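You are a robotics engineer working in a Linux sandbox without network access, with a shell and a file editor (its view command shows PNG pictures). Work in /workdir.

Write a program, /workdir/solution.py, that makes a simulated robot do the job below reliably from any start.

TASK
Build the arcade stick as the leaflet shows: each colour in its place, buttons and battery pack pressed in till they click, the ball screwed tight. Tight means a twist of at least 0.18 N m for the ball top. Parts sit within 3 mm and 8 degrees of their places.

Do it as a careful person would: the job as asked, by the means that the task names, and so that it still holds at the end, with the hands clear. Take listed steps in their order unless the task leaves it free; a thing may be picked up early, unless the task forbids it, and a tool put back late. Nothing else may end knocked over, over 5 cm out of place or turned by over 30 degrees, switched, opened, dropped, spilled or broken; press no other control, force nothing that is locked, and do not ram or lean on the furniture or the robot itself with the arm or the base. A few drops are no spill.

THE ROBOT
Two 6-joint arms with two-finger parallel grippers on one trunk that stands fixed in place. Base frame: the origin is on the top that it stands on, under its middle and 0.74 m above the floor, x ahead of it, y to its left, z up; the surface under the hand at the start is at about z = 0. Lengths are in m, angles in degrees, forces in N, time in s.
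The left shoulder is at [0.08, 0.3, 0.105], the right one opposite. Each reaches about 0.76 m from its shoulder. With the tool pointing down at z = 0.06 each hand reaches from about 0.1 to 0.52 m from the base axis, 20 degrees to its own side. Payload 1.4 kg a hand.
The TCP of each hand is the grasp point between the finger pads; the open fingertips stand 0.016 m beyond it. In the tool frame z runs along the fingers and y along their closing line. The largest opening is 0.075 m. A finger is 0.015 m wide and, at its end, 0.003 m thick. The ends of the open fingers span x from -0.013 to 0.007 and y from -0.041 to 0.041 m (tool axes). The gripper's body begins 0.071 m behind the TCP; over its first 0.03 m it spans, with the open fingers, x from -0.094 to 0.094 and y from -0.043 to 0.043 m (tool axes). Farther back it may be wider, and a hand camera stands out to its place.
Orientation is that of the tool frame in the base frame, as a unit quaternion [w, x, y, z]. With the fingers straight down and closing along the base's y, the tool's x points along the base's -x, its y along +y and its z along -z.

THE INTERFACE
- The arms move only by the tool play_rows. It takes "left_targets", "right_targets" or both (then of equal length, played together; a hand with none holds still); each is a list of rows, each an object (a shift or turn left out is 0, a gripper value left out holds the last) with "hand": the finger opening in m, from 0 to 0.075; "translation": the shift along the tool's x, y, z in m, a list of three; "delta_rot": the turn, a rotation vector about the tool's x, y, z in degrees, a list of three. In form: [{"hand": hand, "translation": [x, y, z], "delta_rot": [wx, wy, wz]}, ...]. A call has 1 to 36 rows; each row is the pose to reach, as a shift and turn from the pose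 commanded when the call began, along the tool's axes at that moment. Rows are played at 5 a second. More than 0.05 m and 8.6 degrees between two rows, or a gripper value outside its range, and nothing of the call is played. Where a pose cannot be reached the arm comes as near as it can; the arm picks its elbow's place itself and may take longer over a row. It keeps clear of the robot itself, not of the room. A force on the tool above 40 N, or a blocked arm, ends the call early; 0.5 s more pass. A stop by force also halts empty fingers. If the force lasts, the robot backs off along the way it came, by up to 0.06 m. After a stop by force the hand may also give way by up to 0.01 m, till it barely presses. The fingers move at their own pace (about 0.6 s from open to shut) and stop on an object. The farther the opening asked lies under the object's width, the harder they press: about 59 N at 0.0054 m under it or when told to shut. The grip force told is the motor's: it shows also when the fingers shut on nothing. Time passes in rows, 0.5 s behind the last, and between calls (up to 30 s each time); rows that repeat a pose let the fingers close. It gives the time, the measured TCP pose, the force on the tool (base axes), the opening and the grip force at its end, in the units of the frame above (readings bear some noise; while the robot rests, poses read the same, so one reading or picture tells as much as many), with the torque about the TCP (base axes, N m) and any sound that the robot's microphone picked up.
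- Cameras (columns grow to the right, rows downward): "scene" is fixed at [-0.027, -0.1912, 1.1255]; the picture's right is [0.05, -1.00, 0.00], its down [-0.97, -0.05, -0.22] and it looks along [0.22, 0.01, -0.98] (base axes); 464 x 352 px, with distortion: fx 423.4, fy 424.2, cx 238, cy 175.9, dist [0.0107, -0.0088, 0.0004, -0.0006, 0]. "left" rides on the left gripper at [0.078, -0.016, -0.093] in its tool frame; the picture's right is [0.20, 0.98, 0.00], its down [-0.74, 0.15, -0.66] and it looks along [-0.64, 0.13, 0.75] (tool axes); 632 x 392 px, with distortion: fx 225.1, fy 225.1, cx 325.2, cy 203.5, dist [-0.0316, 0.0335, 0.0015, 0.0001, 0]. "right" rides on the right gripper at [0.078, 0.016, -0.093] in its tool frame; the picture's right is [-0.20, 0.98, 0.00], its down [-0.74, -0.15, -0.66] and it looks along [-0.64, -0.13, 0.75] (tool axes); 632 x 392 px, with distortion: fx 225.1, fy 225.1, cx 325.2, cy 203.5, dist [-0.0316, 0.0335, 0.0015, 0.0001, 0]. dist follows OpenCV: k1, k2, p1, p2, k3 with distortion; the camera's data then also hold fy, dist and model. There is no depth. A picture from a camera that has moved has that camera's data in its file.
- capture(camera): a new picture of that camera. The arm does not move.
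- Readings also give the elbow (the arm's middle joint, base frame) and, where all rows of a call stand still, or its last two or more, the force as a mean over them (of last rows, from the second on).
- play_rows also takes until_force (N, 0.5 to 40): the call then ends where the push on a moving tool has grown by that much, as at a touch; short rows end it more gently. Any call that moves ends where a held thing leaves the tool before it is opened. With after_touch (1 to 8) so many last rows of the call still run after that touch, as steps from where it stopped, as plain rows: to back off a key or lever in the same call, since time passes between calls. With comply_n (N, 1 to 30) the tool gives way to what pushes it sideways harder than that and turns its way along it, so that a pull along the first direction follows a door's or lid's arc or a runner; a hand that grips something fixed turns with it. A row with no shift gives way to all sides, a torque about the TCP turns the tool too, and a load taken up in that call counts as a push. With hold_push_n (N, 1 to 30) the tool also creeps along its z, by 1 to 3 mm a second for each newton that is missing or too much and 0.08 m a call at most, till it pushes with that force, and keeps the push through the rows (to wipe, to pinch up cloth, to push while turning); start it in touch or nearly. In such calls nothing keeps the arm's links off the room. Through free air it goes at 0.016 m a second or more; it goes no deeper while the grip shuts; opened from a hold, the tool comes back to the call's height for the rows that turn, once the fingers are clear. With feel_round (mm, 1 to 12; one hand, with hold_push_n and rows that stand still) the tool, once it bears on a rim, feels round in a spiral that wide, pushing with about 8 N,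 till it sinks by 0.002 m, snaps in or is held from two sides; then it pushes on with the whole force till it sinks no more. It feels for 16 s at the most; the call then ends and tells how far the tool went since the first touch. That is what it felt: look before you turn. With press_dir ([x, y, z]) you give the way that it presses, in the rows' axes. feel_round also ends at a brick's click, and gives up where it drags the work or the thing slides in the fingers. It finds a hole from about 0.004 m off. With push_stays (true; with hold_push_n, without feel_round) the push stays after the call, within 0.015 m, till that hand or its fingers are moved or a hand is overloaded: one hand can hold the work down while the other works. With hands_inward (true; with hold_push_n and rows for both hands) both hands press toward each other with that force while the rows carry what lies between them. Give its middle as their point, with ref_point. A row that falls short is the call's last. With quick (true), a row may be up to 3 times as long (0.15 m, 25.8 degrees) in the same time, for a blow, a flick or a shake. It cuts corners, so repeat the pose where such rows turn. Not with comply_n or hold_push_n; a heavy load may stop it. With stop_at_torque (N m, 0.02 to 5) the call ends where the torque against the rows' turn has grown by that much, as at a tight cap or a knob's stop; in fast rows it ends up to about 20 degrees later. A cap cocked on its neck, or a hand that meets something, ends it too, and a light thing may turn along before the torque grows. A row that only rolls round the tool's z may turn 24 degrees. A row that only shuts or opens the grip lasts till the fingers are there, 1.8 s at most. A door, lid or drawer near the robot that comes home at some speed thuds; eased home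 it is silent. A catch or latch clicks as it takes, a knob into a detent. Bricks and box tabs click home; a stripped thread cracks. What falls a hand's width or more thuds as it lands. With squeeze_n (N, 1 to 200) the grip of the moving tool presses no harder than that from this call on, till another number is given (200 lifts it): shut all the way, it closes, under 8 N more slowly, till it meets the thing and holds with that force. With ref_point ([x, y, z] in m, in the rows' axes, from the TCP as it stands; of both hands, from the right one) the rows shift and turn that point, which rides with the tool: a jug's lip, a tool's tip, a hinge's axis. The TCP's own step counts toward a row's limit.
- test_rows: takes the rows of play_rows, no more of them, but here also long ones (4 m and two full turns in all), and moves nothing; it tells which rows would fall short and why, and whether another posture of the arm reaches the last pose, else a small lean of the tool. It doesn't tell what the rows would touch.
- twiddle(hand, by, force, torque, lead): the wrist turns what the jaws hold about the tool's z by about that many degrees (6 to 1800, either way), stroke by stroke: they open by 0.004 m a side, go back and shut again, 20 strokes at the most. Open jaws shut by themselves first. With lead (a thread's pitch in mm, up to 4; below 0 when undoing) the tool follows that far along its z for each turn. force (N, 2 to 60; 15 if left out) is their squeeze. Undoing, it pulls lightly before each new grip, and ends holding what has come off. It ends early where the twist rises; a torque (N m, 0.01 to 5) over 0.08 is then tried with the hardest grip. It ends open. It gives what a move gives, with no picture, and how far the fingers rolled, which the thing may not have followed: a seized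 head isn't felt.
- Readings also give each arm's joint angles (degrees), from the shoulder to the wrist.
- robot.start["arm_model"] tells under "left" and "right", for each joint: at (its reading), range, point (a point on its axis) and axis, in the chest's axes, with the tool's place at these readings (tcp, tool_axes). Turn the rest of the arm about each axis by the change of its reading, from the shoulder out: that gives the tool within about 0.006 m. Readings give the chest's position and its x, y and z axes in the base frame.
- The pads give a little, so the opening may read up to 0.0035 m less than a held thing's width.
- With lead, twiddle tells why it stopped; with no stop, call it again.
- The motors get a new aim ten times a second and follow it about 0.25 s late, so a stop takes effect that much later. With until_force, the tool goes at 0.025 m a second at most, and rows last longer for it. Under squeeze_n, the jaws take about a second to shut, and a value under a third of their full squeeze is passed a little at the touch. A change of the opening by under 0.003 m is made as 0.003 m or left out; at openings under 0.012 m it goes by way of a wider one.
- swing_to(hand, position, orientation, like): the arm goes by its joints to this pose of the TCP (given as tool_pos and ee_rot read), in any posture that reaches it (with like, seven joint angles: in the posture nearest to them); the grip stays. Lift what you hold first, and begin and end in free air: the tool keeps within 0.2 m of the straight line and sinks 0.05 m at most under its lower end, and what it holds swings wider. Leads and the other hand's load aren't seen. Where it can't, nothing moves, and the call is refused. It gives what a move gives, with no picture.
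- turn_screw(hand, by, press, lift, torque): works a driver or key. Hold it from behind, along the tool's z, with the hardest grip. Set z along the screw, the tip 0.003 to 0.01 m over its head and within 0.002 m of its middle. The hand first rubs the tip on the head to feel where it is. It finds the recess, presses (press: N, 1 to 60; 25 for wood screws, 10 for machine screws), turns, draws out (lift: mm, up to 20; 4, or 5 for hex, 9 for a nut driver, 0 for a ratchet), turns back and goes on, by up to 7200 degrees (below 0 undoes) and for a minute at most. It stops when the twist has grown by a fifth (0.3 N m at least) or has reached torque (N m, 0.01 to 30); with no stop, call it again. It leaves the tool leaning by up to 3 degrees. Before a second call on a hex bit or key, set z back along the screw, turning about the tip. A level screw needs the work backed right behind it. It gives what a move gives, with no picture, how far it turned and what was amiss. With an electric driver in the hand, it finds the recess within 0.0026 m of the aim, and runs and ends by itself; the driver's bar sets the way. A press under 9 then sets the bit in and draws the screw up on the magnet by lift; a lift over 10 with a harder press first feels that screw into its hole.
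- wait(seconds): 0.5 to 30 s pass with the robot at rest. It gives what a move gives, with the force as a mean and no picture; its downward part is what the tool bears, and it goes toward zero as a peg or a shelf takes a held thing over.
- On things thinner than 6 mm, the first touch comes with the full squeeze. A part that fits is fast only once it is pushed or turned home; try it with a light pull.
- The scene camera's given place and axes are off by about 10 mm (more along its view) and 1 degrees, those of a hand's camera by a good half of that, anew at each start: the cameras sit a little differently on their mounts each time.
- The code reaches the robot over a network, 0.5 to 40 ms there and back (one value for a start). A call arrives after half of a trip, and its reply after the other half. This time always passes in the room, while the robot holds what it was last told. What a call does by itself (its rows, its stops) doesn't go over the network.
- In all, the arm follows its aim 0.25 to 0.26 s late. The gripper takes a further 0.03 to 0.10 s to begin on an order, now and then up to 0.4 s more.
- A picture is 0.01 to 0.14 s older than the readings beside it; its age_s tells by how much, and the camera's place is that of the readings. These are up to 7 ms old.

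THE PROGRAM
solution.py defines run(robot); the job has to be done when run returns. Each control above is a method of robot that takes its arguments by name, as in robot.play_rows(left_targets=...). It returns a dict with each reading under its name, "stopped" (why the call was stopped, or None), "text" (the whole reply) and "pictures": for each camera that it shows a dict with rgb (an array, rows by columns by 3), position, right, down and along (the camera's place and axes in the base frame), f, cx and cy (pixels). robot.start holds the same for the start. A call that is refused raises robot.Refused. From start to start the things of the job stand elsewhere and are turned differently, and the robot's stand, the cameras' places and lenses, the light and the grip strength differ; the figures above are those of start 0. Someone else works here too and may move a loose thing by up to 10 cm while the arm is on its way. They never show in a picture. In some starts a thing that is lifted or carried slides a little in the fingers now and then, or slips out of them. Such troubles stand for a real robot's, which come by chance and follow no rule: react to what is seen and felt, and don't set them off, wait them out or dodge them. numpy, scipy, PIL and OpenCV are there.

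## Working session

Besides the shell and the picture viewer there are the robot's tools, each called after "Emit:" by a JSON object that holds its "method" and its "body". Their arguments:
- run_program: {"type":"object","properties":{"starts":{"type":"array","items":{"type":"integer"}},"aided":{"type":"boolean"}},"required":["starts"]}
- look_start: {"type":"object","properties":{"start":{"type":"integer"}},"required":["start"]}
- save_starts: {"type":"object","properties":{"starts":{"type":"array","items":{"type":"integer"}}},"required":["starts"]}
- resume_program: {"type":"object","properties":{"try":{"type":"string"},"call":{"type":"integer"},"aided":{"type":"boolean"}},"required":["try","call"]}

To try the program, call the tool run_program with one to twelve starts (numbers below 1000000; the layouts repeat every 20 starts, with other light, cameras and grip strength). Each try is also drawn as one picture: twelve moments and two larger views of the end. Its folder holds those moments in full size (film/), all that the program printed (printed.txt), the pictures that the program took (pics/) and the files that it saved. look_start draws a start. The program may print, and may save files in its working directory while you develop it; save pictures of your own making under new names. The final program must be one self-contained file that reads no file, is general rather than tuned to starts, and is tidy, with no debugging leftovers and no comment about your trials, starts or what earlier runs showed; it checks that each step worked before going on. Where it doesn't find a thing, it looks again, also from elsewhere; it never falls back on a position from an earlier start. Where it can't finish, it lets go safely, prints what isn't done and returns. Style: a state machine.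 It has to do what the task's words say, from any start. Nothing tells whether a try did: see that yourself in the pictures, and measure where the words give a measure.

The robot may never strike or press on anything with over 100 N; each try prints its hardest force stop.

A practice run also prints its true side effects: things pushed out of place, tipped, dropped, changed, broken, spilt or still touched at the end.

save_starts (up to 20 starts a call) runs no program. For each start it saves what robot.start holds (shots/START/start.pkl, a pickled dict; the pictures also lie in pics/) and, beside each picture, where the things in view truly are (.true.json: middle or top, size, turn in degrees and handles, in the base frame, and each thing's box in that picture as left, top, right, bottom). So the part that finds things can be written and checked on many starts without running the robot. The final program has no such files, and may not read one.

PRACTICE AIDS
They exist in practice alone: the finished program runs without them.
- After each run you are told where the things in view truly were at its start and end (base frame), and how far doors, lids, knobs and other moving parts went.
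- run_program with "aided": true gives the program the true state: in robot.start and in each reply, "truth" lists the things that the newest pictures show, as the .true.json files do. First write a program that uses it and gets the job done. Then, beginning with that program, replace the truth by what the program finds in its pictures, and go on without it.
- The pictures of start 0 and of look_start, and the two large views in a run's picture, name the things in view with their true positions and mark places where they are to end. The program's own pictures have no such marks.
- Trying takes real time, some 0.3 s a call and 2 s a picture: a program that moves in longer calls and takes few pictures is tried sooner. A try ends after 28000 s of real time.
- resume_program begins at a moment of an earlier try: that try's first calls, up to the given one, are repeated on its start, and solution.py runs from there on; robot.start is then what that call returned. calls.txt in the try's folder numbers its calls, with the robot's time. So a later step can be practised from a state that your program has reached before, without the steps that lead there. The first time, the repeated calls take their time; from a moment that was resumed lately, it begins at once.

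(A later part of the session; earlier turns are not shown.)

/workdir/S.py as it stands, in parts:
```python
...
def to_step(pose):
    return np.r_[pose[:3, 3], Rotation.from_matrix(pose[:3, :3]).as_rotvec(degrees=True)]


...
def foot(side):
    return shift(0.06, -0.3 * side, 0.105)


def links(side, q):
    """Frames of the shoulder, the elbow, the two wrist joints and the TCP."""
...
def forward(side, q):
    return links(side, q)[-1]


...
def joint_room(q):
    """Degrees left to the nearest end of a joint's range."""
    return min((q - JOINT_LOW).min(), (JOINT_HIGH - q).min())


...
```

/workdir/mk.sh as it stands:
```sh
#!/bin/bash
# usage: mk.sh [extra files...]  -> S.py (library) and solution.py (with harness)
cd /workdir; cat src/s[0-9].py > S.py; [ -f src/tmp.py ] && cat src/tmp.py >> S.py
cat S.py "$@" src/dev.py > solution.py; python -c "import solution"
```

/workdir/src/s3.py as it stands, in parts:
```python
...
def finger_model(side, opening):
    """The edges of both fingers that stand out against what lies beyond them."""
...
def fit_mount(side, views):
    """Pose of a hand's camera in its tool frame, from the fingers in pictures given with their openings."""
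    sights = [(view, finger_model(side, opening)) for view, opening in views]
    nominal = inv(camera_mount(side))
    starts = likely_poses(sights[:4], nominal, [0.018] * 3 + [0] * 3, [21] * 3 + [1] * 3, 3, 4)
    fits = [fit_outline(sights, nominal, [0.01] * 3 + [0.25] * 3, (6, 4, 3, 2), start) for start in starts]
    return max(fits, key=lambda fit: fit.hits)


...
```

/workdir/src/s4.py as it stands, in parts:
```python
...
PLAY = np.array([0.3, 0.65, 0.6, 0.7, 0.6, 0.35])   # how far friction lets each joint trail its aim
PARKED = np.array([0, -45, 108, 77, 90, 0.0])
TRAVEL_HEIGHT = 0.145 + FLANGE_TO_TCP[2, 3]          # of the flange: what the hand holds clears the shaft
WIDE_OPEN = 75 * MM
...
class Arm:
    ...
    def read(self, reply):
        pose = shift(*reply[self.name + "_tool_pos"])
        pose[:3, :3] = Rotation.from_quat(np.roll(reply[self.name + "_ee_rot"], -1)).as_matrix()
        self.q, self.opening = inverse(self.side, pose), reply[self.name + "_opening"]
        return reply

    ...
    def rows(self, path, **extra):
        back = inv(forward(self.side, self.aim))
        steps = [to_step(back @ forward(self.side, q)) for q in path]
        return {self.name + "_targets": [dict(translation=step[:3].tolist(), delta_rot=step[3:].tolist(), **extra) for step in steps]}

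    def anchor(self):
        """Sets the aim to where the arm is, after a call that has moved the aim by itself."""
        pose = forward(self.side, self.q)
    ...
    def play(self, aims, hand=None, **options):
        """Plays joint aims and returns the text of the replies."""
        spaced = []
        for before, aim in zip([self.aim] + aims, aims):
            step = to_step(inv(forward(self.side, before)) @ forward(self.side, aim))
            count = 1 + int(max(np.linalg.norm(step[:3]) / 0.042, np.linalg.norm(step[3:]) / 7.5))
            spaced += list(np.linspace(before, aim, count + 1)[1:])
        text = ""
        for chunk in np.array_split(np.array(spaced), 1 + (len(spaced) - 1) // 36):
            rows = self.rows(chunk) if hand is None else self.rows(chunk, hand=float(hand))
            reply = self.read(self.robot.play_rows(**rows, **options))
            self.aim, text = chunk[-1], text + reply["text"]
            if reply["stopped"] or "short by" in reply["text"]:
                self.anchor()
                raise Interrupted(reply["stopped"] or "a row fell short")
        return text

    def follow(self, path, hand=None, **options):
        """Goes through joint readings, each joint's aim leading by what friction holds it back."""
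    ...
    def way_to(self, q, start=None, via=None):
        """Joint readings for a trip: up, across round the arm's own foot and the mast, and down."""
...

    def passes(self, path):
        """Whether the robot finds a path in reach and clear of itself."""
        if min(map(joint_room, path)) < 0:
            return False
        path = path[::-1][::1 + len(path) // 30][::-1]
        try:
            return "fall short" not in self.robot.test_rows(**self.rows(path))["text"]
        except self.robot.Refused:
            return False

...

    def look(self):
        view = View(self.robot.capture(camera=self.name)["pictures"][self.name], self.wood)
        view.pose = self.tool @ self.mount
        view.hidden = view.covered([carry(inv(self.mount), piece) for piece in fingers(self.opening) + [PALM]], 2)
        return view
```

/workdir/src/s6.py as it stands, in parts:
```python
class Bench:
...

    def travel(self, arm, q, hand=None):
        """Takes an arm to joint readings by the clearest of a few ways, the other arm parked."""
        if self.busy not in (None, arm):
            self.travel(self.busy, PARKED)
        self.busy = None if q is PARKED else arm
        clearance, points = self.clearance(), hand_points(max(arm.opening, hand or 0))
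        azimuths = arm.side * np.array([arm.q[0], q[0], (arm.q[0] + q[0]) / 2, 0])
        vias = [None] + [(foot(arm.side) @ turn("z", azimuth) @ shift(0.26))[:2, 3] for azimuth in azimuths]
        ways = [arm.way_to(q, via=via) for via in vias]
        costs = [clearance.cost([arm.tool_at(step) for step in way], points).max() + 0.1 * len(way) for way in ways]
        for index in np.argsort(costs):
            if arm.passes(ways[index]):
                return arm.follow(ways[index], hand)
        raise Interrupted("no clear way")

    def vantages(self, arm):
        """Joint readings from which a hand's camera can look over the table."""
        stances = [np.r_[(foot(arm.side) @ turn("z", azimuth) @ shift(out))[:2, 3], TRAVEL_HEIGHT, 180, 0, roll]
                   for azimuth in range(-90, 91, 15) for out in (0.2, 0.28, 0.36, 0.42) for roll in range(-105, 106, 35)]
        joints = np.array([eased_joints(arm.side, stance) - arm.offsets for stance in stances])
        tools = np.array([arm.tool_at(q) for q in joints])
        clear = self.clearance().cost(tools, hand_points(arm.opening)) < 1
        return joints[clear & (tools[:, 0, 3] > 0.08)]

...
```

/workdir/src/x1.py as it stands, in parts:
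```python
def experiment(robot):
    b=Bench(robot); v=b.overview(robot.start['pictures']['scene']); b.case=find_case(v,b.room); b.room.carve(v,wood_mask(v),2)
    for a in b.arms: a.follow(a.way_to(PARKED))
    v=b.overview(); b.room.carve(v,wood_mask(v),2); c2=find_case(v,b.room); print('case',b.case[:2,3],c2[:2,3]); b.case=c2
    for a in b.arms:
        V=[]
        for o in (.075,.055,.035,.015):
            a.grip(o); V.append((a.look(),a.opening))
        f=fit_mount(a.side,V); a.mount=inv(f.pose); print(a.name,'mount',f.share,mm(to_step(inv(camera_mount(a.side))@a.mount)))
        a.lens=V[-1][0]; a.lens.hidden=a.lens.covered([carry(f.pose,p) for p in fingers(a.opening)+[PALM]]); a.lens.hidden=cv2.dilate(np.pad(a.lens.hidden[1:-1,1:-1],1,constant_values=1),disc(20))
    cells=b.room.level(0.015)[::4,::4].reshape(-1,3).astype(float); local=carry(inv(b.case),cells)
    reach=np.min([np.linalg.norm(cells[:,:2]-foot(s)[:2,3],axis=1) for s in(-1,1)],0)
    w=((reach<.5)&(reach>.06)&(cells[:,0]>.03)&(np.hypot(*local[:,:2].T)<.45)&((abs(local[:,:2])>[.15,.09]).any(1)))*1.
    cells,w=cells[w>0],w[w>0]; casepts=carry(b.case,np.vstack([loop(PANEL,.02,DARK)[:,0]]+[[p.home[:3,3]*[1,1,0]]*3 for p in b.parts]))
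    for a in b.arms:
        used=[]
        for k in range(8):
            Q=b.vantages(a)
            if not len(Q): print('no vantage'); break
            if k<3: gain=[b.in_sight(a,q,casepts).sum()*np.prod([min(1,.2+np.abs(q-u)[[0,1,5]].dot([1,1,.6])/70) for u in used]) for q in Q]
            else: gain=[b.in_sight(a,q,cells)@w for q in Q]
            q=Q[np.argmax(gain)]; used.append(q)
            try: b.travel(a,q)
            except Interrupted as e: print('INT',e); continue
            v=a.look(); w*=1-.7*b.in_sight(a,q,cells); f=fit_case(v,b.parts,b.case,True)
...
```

Emit:
{"method": "run_program", "body": {"starts": [100,103,107], "aided": true}}

```text
start 100: the program ran to its end; ended at 118 s after 72 calls; force stops 0; side effects: none; picture: runs/008_start100/film.png
truly, at the start (base frame, m): arcade stick case middle [0.211, -0.311, 0.044], turned -89.0 degrees; dust cover middle [0.346, -0.24, 0.004], turned -60.0 degrees; lever sleeve middle [0.386, -0.121, 0.011], turned -85.0 degrees; red arcade button middle [0.266, -0.523, 0.014], turned -98.0 degrees; yellow arcade button middle [0.173, -0.068, 0.014], turned -67.0 degrees; green arcade button middle [0.268, -0.648, 0.014], turned -116.0 degrees; blue arcade button middle [0.171, -0.125, 0.014], turned -88.0 degrees; orange arcade button middle [0.135, -0.615, 0.014], turned -91.0 degrees; white arcade button middle [0.245, -0.069, 0.014], turned -91.0 degrees; purple arcade button middle [0.257, -0.121, 0.014], turned -98.0 degrees; pink arcade button middle [0.074, -0.482, 0.014], turned -112.0 degrees; small black button middle [0.269, -0.589, 0.014], turned -85.0 degrees; small black button middle [0.319, -0.572, 0.014], turned -72.0 degrees; battery pack middle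 [0.373, -0.557, 0.016], turned -94.0 degrees; ball top middle [0.385, -0.044, 0.016], turned -97.0 degrees; leaflet middle [0.541, -0.339, 0.133], turned -95.0 degrees
truly, at the end (base frame, m): arcade stick case middle [0.211, -0.311, 0.044], turned -89.0 degrees; dust cover middle [0.346, -0.24, 0.004], turned -60.0 degrees; lever sleeve middle [0.386, -0.121, 0.011], turned -85.0 degrees; red arcade button middle [0.266, -0.523, 0.014], turned -98.0 degrees; yellow arcade button middle [0.173, -0.068, 0.014], turned -67.0 degrees; green arcade button middle [0.268, -0.648, 0.014], turned -116.0 degrees; blue arcade button middle [0.171, -0.125, 0.014], turned -88.0 degrees; orange arcade button middle [0.135, -0.615, 0.014], turned -91.0 degrees; white arcade button middle [0.245, -0.069, 0.014], turned -91.0 degrees; purple arcade button middle [0.257, -0.121, 0.014], turned -98.0 degrees; pink arcade button middle [0.074, -0.482, 0.014], turned -112.0 degrees; small black button middle [0.269, -0.589, 0.014], turned -85.0 degrees; small black button middle [0.319, -0.572, 0.014], turned -72.0 degrees; battery pack middle [0.373, -0.557, 0.016], turned -94.0 degrees; ball top middle [0.385, -0.044, 0.016], turned -97.0 degrees; folded white t-shirt middle [0.294, 0.12, 0.031], turned -89.0 degrees
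right 7 234 21 [-44.86  33.19  56.8   83.68  90.22 -35.34] 16 0.8 [27.72 36.78 28.53] [-1.34 -0.54  1.28]
END calls 72 pics 25 real 97 sim 118.3

start 103: the program ran to its end; ended at 127 s after 76 calls; force stops 0; side effects: none; picture: runs/008_start103/film.png
truly, at the start (base frame, m): arcade stick case middle [0.258, -0.023, 0.044], turned -85.0 degrees; dust cover middle [0.321, 0.182, 0.004], turned -110.0 degrees; lever sleeve middle [0.404, 0.112, 0.011], turned -113.0 degrees; red arcade button middle [0.371, -0.252, 0.014], turned -89.0 degrees; yellow arcade button middle [0.124, 0.21, 0.014], turned -115.0 degrees; green arcade button middle [0.25, -0.266, 0.014], turned -74.0 degrees; blue arcade button middle [0.076, 0.077, 0.014], turned -71.0 degrees; orange arcade button middle [0.141, -0.298, 0.014], turned -71.0 degrees; white arcade button middle [0.217, 0.247, 0.014], turned -110.0 degrees; purple arcade button middle [0.239, 0.181, 0.014], turned -122.0 degrees; pink arcade button middle [0.094, -0.152, 0.014], turned -96.0 degrees; small black button middle [0.307, -0.25, 0.014], turned -68.0 degrees; small black button middle [0.324, -0.332, 0.014], turned -55.0 degrees; battery pack middle [0.466, -0.236, 0.016], turned -75.0 degrees; ball top middle [0.392, 0.252, 0.016], turned -99.0 degrees; folded white t-shirt middle [0.294, 0.42, 0.031], turned -89.0 degrees
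truly, at the end (base frame, m): arcade stick case middle [0.258, -0.023, 0.044], turned -85.0 degrees; dust cover middle [0.321, 0.182, 0.004], turned -110.0 degrees; lever sleeve middle [0.404, 0.112, 0.011], turned -113.0 degrees; red arcade button middle [0.371, -0.252, 0.014], turned -89.0 degrees; yellow arcade button middle [0.124, 0.21, 0.014], turned -115.0 degrees; green arcade button middle [0.25, -0.266, 0.014], turned -74.0 degrees; blue arcade button middle [0.076, 0.077, 0.014], turned -71.0 degrees; orange arcade button middle [0.141, -0.298, 0.014], turned -71.0 degrees; white arcade button middle [0.217, 0.247, 0.014], turned -110.0 degrees; purple arcade button middle [0.239, 0.181, 0.014], turned -122.0 degrees; pink arcade button middle [0.094, -0.152, 0.014], turned -96.0 degrees; small black button middle [0.307, -0.25, 0.014], turned -68.0 degrees; small black button middle [0.324, -0.332, 0.014], turned -55.0 degrees; battery pack middle [0.466, -0.236, 0.016], turned -75.0 degrees; ball top middle [0.392, 0.252, 0.016], turned -99.0 degrees; folded white t-shirt middle [0.294, 0.42, 0.031], turned -89.0 degrees
<run_path>.Interrupted: stopped in row 10 (right hand): the arm was blocked; the commanded pose is now the measured one
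END calls 76 pics 22 real 104 sim 127.0

start 107: the program ran to its end; ended at 82 s after 89 calls; force stops 0; side effects: none; picture: runs/008_start107/film.png
truly, at the start (base frame, m): arcade stick case middle [0.263, -0.231, 0.044], turned -79.0 degrees; dust cover middle [0.29, -0.013, 0.004], turned -100.0 degrees; lever sleeve middle [0.353, -0.037, 0.011], turned -84.0 degrees; red arcade button middle [0.269, -0.443, 0.014], turned -81.0 degrees; yellow arcade button middle [0.072, -0.078, 0.014], turned -71.0 degrees; green arcade button middle [0.247, -0.542, 0.014], turned -99.0 degrees; blue arcade button middle [0.112, -0.014, 0.014], turned -93.0 degrees; orange arcade button middle [0.129, -0.482, 0.014], turned -80.0 degrees; white arcade button middle [0.237, 0.056, 0.014], turned -115.0 degrees; purple arcade button middle [0.227, -0.019, 0.014], turned -111.0 degrees; pink arcade button middle [0.212, -0.472, 0.014], turned -78.0 degrees; small black button middle [0.347, -0.449, 0.014], turned -101.0 degrees; small black button middle [0.305, -0.518, 0.014], turned -83.0 degrees; battery pack middle [0.409, -0.454, 0.016], turned -85.0 degrees; ball top middle [0.403, 0.003, 0.016], turned -76.0 degrees; folded white t-shirt middle [0.294, 0.22, 0.031], turned -89.0 degrees
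truly, at the end (base frame, m): arcade stick case middle [0.263, -0.231, 0.044], turned -79.0 degrees; dust cover middle [0.29, -0.013, 0.004], turned -100.0 degrees; lever sleeve middle [0.353, -0.037, 0.011], turned -84.0 degrees; red arcade button middle [0.269, -0.443, 0.014], turned -81.0 degrees; yellow arcade button middle [0.072, -0.078, 0.014], turned -71.0 degrees; green arcade button middle [0.247, -0.542, 0.014], turned -99.0 degrees; blue arcade button middle [0.112, -0.014, 0.014], turned -93.0 degrees; orange arcade button middle [0.129, -0.482, 0.014], turned -80.0 degrees; white arcade button middle [0.237, 0.056, 0.014], turned -115.0 degrees; purple arcade button middle [0.227, -0.019, 0.014], turned -111.0 degrees; small black button middle [0.347, -0.449, 0.014], turned -101.0 degrees; small black button middle [0.305, -0.518, 0.014], turned -83.0 degrees; battery pack middle [0.409, -0.454, 0.016], turned -85.0 degrees; ball top middle [0.403, 0.003, 0.016], turned -76.0 degrees; folded white t-shirt middle [0.294, 0.22, 0.031], turned -89.0 degrees; folded yellow t-shirt middle [0.286, 0.212, 0.01], turned -91.0 degrees
INT no clear way
END calls 89 pics 17 real 85 sim 81.6
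```

```bash
cd /workdir && for s in 100 103 107; do cut -c1-330 runs/008_start$s/out.txt | head -48; done
```

```text
case [ 0.23 -0.32] [ 0.23 -0.32]
left mount 0.8 [ 4.2  -5.62  9.36  0.    0.   -0.01]
right mount 0.19540229885057472 [ 15.17 -26.28  -7.86   0.02   0.03   0.04]
left 0 26 42 [75.02 33.72 55.82 84.3  90.1  69.97] 318 0.89 [ -5.49 -33.8   13.91] [-4.75 -1.3   3.59]
left 1 92 47 [  75.13   34.57   55.17   83.58   89.67 -104.62] 322 0.9 [ -8.24 -24.37  13.82] [-4.51 -0.44  3.54]
left 2 97 40 [ 89.88  33.78  56.05  84.12  90.27 -35.52] 354 0.96 [-16.41 -33.     8.28] [-4.6   0.64  3.56]
left 3 97 150 [ 60.16  34.16  55.15  84.82  89.97 -69.74] 89 0.85 [-11.46 -20.67  18.18] [-4.3  -2.44  3.49]
left 4 104 92 [  44.87   34.76   55.52   84.79   90.05 -105.08] 70 0.54 [-18.39  61.93  15.84] [-2.51 -5.86  1.45]
left 5 108 49 [  59.96   33.75   56.11   84.26   89.8  -104.95] 329 0.96 [ -6.88 -19.05  15.58] [-4.6  -1.79  3.71]
left 6 110 28 [  89.88   33.83   55.73   84.43   90.   -105.2 ] 33 0.97 [-14.48 -36.11   1.41] [0.13 0.01 2.72]
left 7 110 25 [  45.06   34.07   55.39   84.71   90.5  -104.42] 62 0.43 [-75.24   1.73 -27.7 ] [-4.96 -6.97  4.96]
right 0 223 79 [-14.9  -15.41 113.39  82.22  89.84 -35.41] 343 0.94 [ 46.3  -15.26  21.52] [0.9  1.09 3.65]
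right 1 226 69 [ 15.13 -15.9  113.61  82.21  90.24   0.07] 334 0.95 [ 40.56 -22.25  22.75] [-0.58  1.56  3.24]
right 2 226 66 [ -15.15    1.95   98.22   79.5    89.66 -104.99] 314 0.85 [41.33 19.64 21.48] [1.78 1.05 3.4 ]
right 3 229 153 [-60.03  19.7   76.88  83.54  90.47  -0.28] 20 0.48 [35.68 15.26  2.22] [-0.31 -0.02  2.95]
right 4 229 81 [ -60.18    2.08   98.22   79.88   89.63 -104.7 ] 322 0.85 [58.91 -0.43 19.  ] [ 2.66 -0.76  3.33]
right 5 232 42 [-29.89  19.97  76.5   83.69  90.28  -0.09] 51 0.91 [ 31.4  -25.83  20.8 ] [1.86 1.32 3.19]
right 6 232 32 [ -74.83    2.01   98.03   79.73   89.89 -104.85] 84 0.22 [  4.17 -19.78  38.85] [-2.03  5.62 -5.45]
right 7 234 21 [-44.86  33.19  56.8   83.68  90.22 -35.34] 16 0.8 [27.72 36.78 28.53] [-1.34 -0.54  1.28]
END calls 72 pics 25 real 97 sim 118.3
case [ 0.27 -0.03] [ 0.27 -0.03]
left mount 0.012048192771084338 [  3.16 -21.13   0.69   0.     0.     0.  ]
right mount 0.022222222222222223 [17.72 -7.23  2.12 -0.   -0.01  0.  ]
left 0 46 73 [  59.68   19.78   76.69   83.22   89.25 -105.38] 337 0.93 [  2.02 -13.47  28.98] [ 0.33 -1.82  2.72]
left 1 78 71 [60.31 20.39 75.73 84.19 90.15 69.6 ] 314 0.88 [18.29 -7.94 26.46] [-0.21 -2.05  2.57]
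left 2 95 63 [44.96 20.31 76.01 83.57 90.04  0.39] 329 0.91 [ 16.41 -14.56  28.37] [ 0.26 -1.88  2.32]
left 3 95 145 [-0.33  2.04 98.17 79.78 89.59 69.56] 2 0.25 [ 17.29 -45.32   3.73] [ 0.11 -0.08 -1.33]
left 4 123 129 [74.97 34.43 54.35 85.05 90.14 70.84] 229 0.78 [18.89 -8.55 24.11] [-0.29 -1.73  2.9 ]
left 5 125 81 [30.07 19.87 76.77 83.14 89.87 35.12] 102 0.97 [17.78 -6.02 29.62] [ 0.61 -2.21  2.49]
left 6 135 62 [ 59.96  33.72  55.88  84.27  90.39 -69.91] 251 0.85 [  4.36 -15.3   28.44] [ 0.02 -1.4   2.86]
left 7 137 51 [ 74.95  33.94  55.5   84.71  89.41 104.8 ] 154 0.68 [16.69 -3.02 24.28] [-0.32 -1.98  2.58]
   [50 play_rows] the right forearm leant on something, up to 38 N / hardest press of base, trunk or arm so far: 33 N / stops so far: 1 / stopped in row 9 (right hand): the arm was blocked; the commanded pose is now the measured one
   [51 swing_to] hardest press of base, trunk or arm so far: 33 N / stops so far: 1
INT stopped in row 9 (right hand): the arm was blocked; the commanded pose is now the measured one
   [53 play_rows] the right forearm leant on something, up to 18 N / hardest press of base, trunk or arm so far: 33 N / stops so far: 2 / stopped in row 3 (right hand): the arm was blocked (forearm on something outside); the commanded pose is now the measured one
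   [54 swing_to] hardest press of base, trunk or arm so far: 33 N / stops so far: 2
INT stopped in row 3 (right hand): the arm was blocked (forearm on something outside); the commanded pose is now the measured one
   [56 play_rows] the right forearm leant on something, up to 30 N / hardest press of base, trunk or arm so far: 33 N / stops so far: 3 / stopped in row 10 (right hand): the arm was blocked; the commanded pose is now the measured one
   [57 swing_to] hardest press of base, trunk or arm so far: 33 N / stops so far: 3
INT stopped in row 10 (right hand): the arm was blocked; the commanded pose is now the measured one
   [59 play_rows] hardest press of base, trunk or arm so far: 33 N / stops so far: 3
right 3 141 113 [-15.1    1.61  98.64  79.95  89.64  69.71] 0 0.0 [107.13 -23.07  15.  ] [-0. -0.  9.]
   [62 play_rows] hardest press of base, trunk or arm so far: 33 N / stops so far: 3
right 4 144 64 [ 0.04 19.95 76.26 83.69 90.03 35.09] 0 0.0 [ 98.09 -14.42  15.  ] [-0. -0.  9.]
   [65 play_rows] hardest press of base, trunk or arm so far: 33 N / stops so far: 3
right 5 146 34 [-15.04 -15.56 113.53  82.12  90.45  35.01] 15 0.17 [-96.46  55.23  10.77] [-1.23 -2.81 -4.46]
   [68 play_rows] hardest press of base, trunk or arm so far: 33 N / stops so far: 3
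right 6 146 29 [ 59.94  33.48  56.3   84.29  89.19 -35.13] 131 0.96 [25.37  3.31 10.54] [ 1.03 -0.82 -0.93]
   [71 play_rows] hardest press of base, trunk or arm so far: 33 N / stops so far: 3
right 7 146 22 [75.23 34.05 55.32 84.87 90.35 69.71] 255 0.93 [ 12.09 -21.62   4.2 ] [ 0.58  0.01 -0.87]
   [74 play_rows] hardest press of base, trunk or arm so far: 33 N / stops so far: 3
   [75 play_rows] the right forearm leant on something, up to 43 N / hardest press of base, trunk or arm so far: 43 N / stops so far: 4 / stopped in row 10 (right hand): the arm was blocked; the commanded pose is now the measured one
   [76 swing_to] the right forearm leant on something, up to 5 N / hardest press of base, trunk or arm so far: 43 N / stops so far: 4
Traceback (most recent call last):
  File "solution.py", line 845, in run
    try: _run(p)
         ~~~~^^^
  File "solution.py", line 807, in experiment
    b.travel(a,PARKED); LOG.append(dict(call='room',h=b.room.heights))
    ~~~~~~~~^^^^^^^^^^
  File "solution.py", line 757, in travel
    return arm.follow(ways[index], hand)
           ~~~~~~~~~~^^^^^^^^^^^^^^^^^^^
  File "solution.py", line 838, in follow
    try: return _follow(self,path,hand,**kw)
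                ~~~~~~~^^^^^^^^^^^^^^^^^^^^^
  File "solution.py", line 569, in follow
    return self.play(aims + aims[-1:], hand, **options)
case [ 0.28 -0.24] [ 0.28 -0.24]
left mount 1.0 [ 5.92 -5.73  1.18 -0.   -0.01 -0.01]
right mount 0.14285714285714285 [ 14.55 -22.11  -2.26   0.     0.01   0.  ]
left 0 35 48 [  75.     33.87   55.69   84.39   89.1  -104.84] 255 0.93 [17.58 13.65 -8.47] [3.44 3.78 5.3 ]
left 1 58 50 [59.93 33.6  55.98 84.18 90.17 34.69] 332 0.94 [ 9.89  3.84 -0.24] [2.34 2.84 5.06]
left 2 60 39 [ 90.1   33.48  56.17  84.3   89.81 -34.66] 311 0.92 [17.4  10.78 -7.6 ] [3.94 1.91 5.38]
left 3 60 140 [44.93 33.56 56.14 84.14 90.28 70.01] 25 0.4 [  9.67 -46.35 -27.64] [-0.41  0.76  3.38]
left 4 87 74 [ 45.31  19.95  76.73  84.04  89.95 105.06] 7 0.27 [-12.07 -35.81 -10.21] [-0.97 -0.25  4.32]
   [37 test_rows] left hand would fall short: row 15, 16, 17, 18, 19, 20, 21, 22, 23 (row 15: joint 6 at its end (1 is at the shoulder); short by 0.011 m and 179.0 degrees; another posture of the arm reaches the last pose)
   [38 test_rows] left hand would fall short: row 13, 14, 15, 16, 17, 18, 19, 20, 21 (row 13: joint 6 at its end (1 is at the shoulder); short by 0.008 m and 167.0 degrees; another posture of the arm reaches the last pose)
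   [39 test_rows] left hand would fall short: row 21, 22, 23, 24, 25, 26 (row 21: joint 6 at its end (1 is at the shoulder); short by 0.027 m and 111.0 degrees; another posture of the arm reaches the last pose)
   [40 test_rows] left hand would fall short: row 13, 14, 15, 16, 17, 18, 19, 20, 21 (row 13: joint 6 at its end (1 is at the shoulder); short by 0.006 m and 143.0 degrees; another posture of the arm reaches the last pose)
   [41 test_rows] left hand would fall short: row 4, 5, 6, 7, 8, 9, 10, 11, 12, 13, 14, 15, 16, 17, 18, 19, 20, 21, 22 (row 4: the arm would meet the robot's body; short by 0.023 m and 5.0 degrees; another posture of the arm reaches the last pose)
INT no clear way
   [42 test_rows] left hand would fall short: row 15, 16, 17, 18, 19, 20, 21, 22, 23 (row 15: joint 6 at its end (1 is at the shoulder); short by 0.011 m and 179.0 degrees; another posture of the arm reaches the last pose)
   [43 test_rows] left hand would fall short: row 13, 14, 15, 16, 17, 18, 19, 20, 21 (row 13: joint 6 at its end (1 is at the shoulder); short by 0.008 m and 167.0 degrees; another posture of the arm reaches the last pose)
   [44 test_rows] left hand would fall short: row 21, 22, 23, 24, 25, 26 (row 21: joint 6 at its end (1 is at the shoulder); short by 0.027 m and 111.0 degrees; another posture of the arm reaches the last pose)
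   [45 test_rows] left hand would fall short: row 13, 14, 15, 16, 17, 18, 19, 20, 21 (row 13: joint 6 at its end (1 is at the shoulder); short by 0.006 m and 143.0 degrees; another posture of the arm reaches the last pose)
   [46 test_rows] left hand would fall short: row 4, 5, 6, 7, 8, 9, 10, 11, 12, 13, 14, 15, 16, 17, 18, 19, 20, 21, 22 (row 4: the arm would meet the robot's body; short by 0.023 m and 5.0 degrees; another posture of the arm reaches the last pose)
INT no clear way
   [47 test_rows] left hand would fall short: row 15, 16, 17, 18, 19, 20, 21, 22, 23 (row 15: joint 6 at its end (1 is at the shoulder); short by 0.011 m and 179.0 degrees; another posture of the arm reaches the last pose)
   [48 test_rows] left hand would fall short: row 13, 14, 15, 16, 17, 18, 19, 20, 21 (row 13: joint 6 at its end (1 is at the shoulder); short by 0.008 m and 167.0 degrees; another posture of the arm reaches the last pose)
   [49 test_rows] left hand would fall short: row 21, 22, 23, 24, 25, 26 (row 21: joint 6 at its end (1 is at the shoulder); short by 0.027 m and 111.0 degrees; another posture of the arm reaches the last pose)
   [50 test_rows] left hand would fall short: row 13, 14, 15, 16, 17, 18, 19, 20, 21 (row 13: joint 6 at its end (1 is at the shoulder); short by 0.006 m and 143.0 degrees; another posture of the arm reaches the last pose)
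   [51 test_rows] left hand would fall short: row 4, 5, 6, 7, 8, 9, 10, 11, 12, 13, 14, 15, 16, 17, 18, 19, 20, 21, 22 (row 4: the arm would meet the robot's body; short by 0.023 m and 5.0 degrees; another posture of the arm reaches the last pose)
INT no clear way
right 0 162 71 [ 30.26 -15.32 113.67  82.1   90.13 -35.14] 286 0.92 [41.04 -0.18  8.5 ] [-1.02  0.84  2.14]
right 1 164 67 [15.21  1.34 98.16 79.56 89.9   0.15] 312 0.96 [ 39.32 -22.76   9.69] [-1.08  1.14  2.34]
right 2 166 67 [  0.06   1.93  98.43  80.05  90.42 -69.26] 324 0.89 [39.03  9.51  8.48] [0.3  1.26 2.24]
   [63 test_rows] right hand would fall short: row 15, 16, 17, 18, 19, 20 (row 15: joint 6 at its end (1 is at the shoulder); short by 0.007 m and 136.0 degrees; another posture of the arm reaches the last pose)
   [64 test_rows] right hand would fall short: row 22, 23, 24, 25 (row 22: joint 6 at its end (1 is at the shoulder); short by 0.018 m and 113.0 degrees; another posture of the arm reaches the last pose)
   [65 test_rows] right hand would fall short: row 22, 23, 24, 25 (row 22: joint 6 at its end (1 is at the shoulder); short by 0.018 m and 113.0 degrees; another posture of the arm reaches the last pose)
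   [66 test_rows] right hand would fall short: row 19, 20, 21, 22, 23, 24, 25, 26 (row 19: joint 6 at its end (1 is at the shoulder); short by 0.003 m and 134.0 degrees; another posture of the arm reaches the last pose)
   [67 test_rows] right hand would fall short: row 18, 19, 20, 21, 22, 23, 24, 25, 26 (row 18: joint 6 at its end (1 is at the shoulder); short by 0.005 m and 155.0 degrees; another posture of the arm reaches the last pose)
INT no clear way
   [68 test_rows] right hand would fall short: row 15, 16, 17, 18, 19, 20 (row 15: joint 6 at its end (1 is at the shoulder); short by 0.007 m and 136.0 degrees; another posture of the arm reaches the last pose)
   [69 test_rows] right hand would fall short: row 22, 23, 24, 25 (row 22: joint 6 at its end (1 is at the shoulder); short by 0.018 m and 113.0 degrees; another posture of the arm reaches the last pose)
   [70 test_rows] right hand would fall short: row 22, 23, 24, 25 (row 22: joint 6 at its end (1 is at the shoulder); short by 0.018 m and 113.0 degrees; another posture of the arm reaches the last pose)
   [71 test_rows] right hand would fall short: row 19, 20, 21, 22, 23, 24, 25, 26 (row 19: joint 6 at its end (1 is at the shoulder); short by 0.003 m and 134.0 degrees; another posture of the arm reaches the last pose)
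   [72 test_rows] right hand would fall short: row 18, 19, 20, 21, 22, 23, 24, 25, 26 (row 18: joint 6 at its end (1 is at the shoulder); short by 0.005 m and 155.0 degrees; another posture of the arm reaches the last pose)
INT no clear way
   [73 test_rows] right hand would fall short: row 15, 16, 17, 18, 19, 20 (row 15: joint 6 at its end (1 is at the shoulder); short by 0.007 m and 136.0 degrees; another posture of the arm reaches the last pose)
   [74 test_rows] right hand would fall short: row 22, 23, 24, 25 (row 22: joint 6 at its end (1 is at the shoulder); short by 0.018 m and 113.0 degrees; another posture of the arm reaches the last pose)
   [75 test_rows] right hand would fall short: row 22, 23, 24, 25 (row 22: joint 6 at its end (1 is at the shoulder); short by 0.018 m and 113.0 degrees; another posture of the arm reaches the last pose)
   [76 test_rows] right hand would fall short: row 19, 20, 21, 22, 23, 24, 25, 26 (row 19: joint 6 at its end (1 is at the shoulder); short by 0.003 m and 134.0 degrees; another posture of the arm reaches the last pose)
   [77 test_rows] right hand would fall short: row 18, 19, 20, 21, 22, 23, 24, 25, 26 (row 18: joint 6 at its end (1 is at the shoulder); short by 0.005 m and 155.0 degrees; another posture of the arm reaches the last pose)
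INT no clear way
   [78 test_rows] right hand would fall short: row 15, 16, 17, 18, 19, 20 (row 15: joint 6 at its end (1 is at the shoulder); short by 0.007 m and 136.0 degrees; another posture of the arm reaches the last pose)
```

View /workdir/runs/008_start103/film.png

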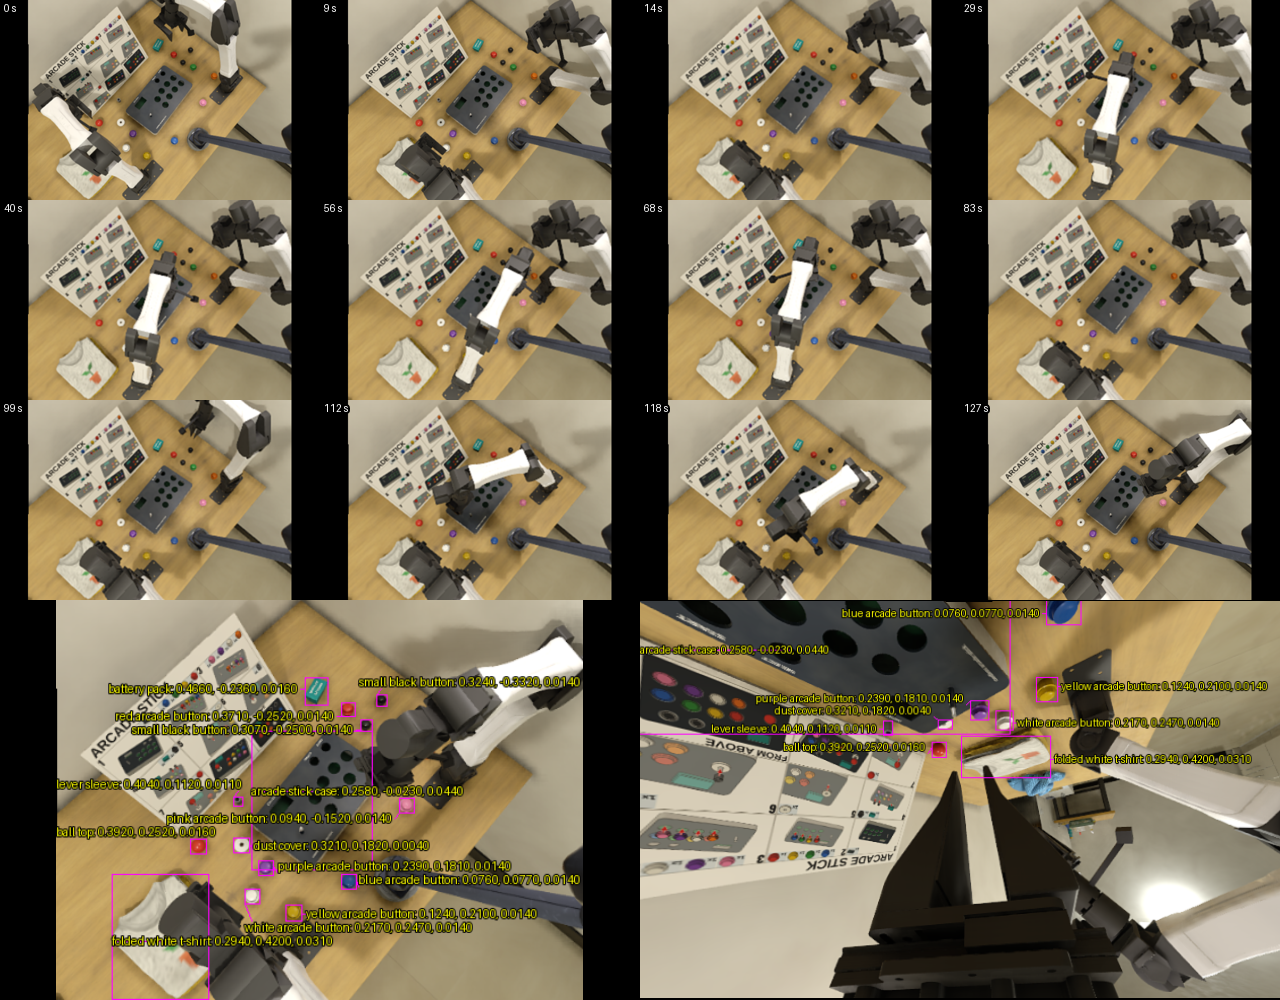

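```bash
cd /workdir && python - <<'E'
s=open('src/s4.py').read()
s=s.replace('''        steps = [to_step(back @ forward(self.side, q)) for q in path]
''','''        steps = [to_step(back @ forward(self.side, q)) for q in path]
        for before, step in zip(steps, steps[1:]):
            if np.linalg.norm(step[3:] - before[3:]) > 180:
                step[3:] *= 1 - 360 / np.linalg.norm(step[3:])
''')
s=s.replace('''        for chunk in np.array_split(np.array(spaced), 1 + (len(spaced) - 1) // 36):''','''        for chunk in np.array_split(np.array(spaced), 1 + (len(spaced) - 1) // 36):''')
s=s.replace('''        if min(map(joint_room, path)) < 0:
            return False
''','''        if not all(self.allows(q) for q in path):
            return False
''')
s=s.replace('''    def passes(self, path):''','''    def allows(self, q):
        """Whether joint readings are in range, keep the elbow from swinging out sideways and the arm off the mast."""
        _, elbow, _, flange, _ = links(self.side, q)
        start = foot(self.side)[:2, 3]
        way = flange[:2, 3] - start
        mast = np.linalg.norm(start + way * np.clip(-(start @ way) / (way @ way), 0, 1))
        return joint_room(q) > 0 and mast > 0.075 and (q[0] < 0 or self.side * (start[1] - elbow[1, 3]) < 0.06)

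    def passes(self, path):''')
s=s.replace('''PARKED = np.array([0, -45, 108, 77, 90, 0.0])
''','''READY = np.array([0, -10, 108, 80, 90, 0.0])
FOLDED = np.array([0, -45, 108, 77, 90, 0.0])
''')
s=s.replace('''    def look(self):
        view''','''    def fold(self, q):
        self.follow(list(np.linspace(self.q, q, 9)[1:]))

    def look(self):
        view''')
open('src/s4.py','w').write(s)
s=open('src/s6.py').read()
s=s.replace('''        if self.busy not in (None, arm):
            self.travel(self.busy, PARKED)
        self.busy = None if q is PARKED else arm
''','''        if self.busy is not arm:
            self.park()
            arm.fold(READY)
            self.busy = arm
''').replace('''    def travel(self''','''    def park(self):
        if self.busy:
            self.travel(self.busy, READY)
            self.busy.fold(FOLDED)
            self.busy = None

    def travel(self''').replace("range(-90, 91, 15)","range(-90, 76, 15)")
open('src/s6.py','w').write(s)
s=open('src/s3.py').read()
s=s.replace('''    sights = [(view, finger_model(side, opening)) for view, opening in views]
''','''    sights = [(view, finger_model(side, opening)) for view, opening in views]
    for view, _ in views:
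        view.hidden[:] = 0
''')
open('src/s3.py','w').write(s)
s=open('src/x1.py').read()
s=s.replace("a.follow(a.way_to(PARKED))","a.follow(a.way_to(READY)); a.fold(FOLDED)").replace("b.travel(a,PARKED)","b.park()").replace("if k<3:","if k<4:").replace("range(8)","range(9)")
open('src/x1.py','w').write(s)
E
./mk.sh src/x1.py
```

```text
(no output)
```

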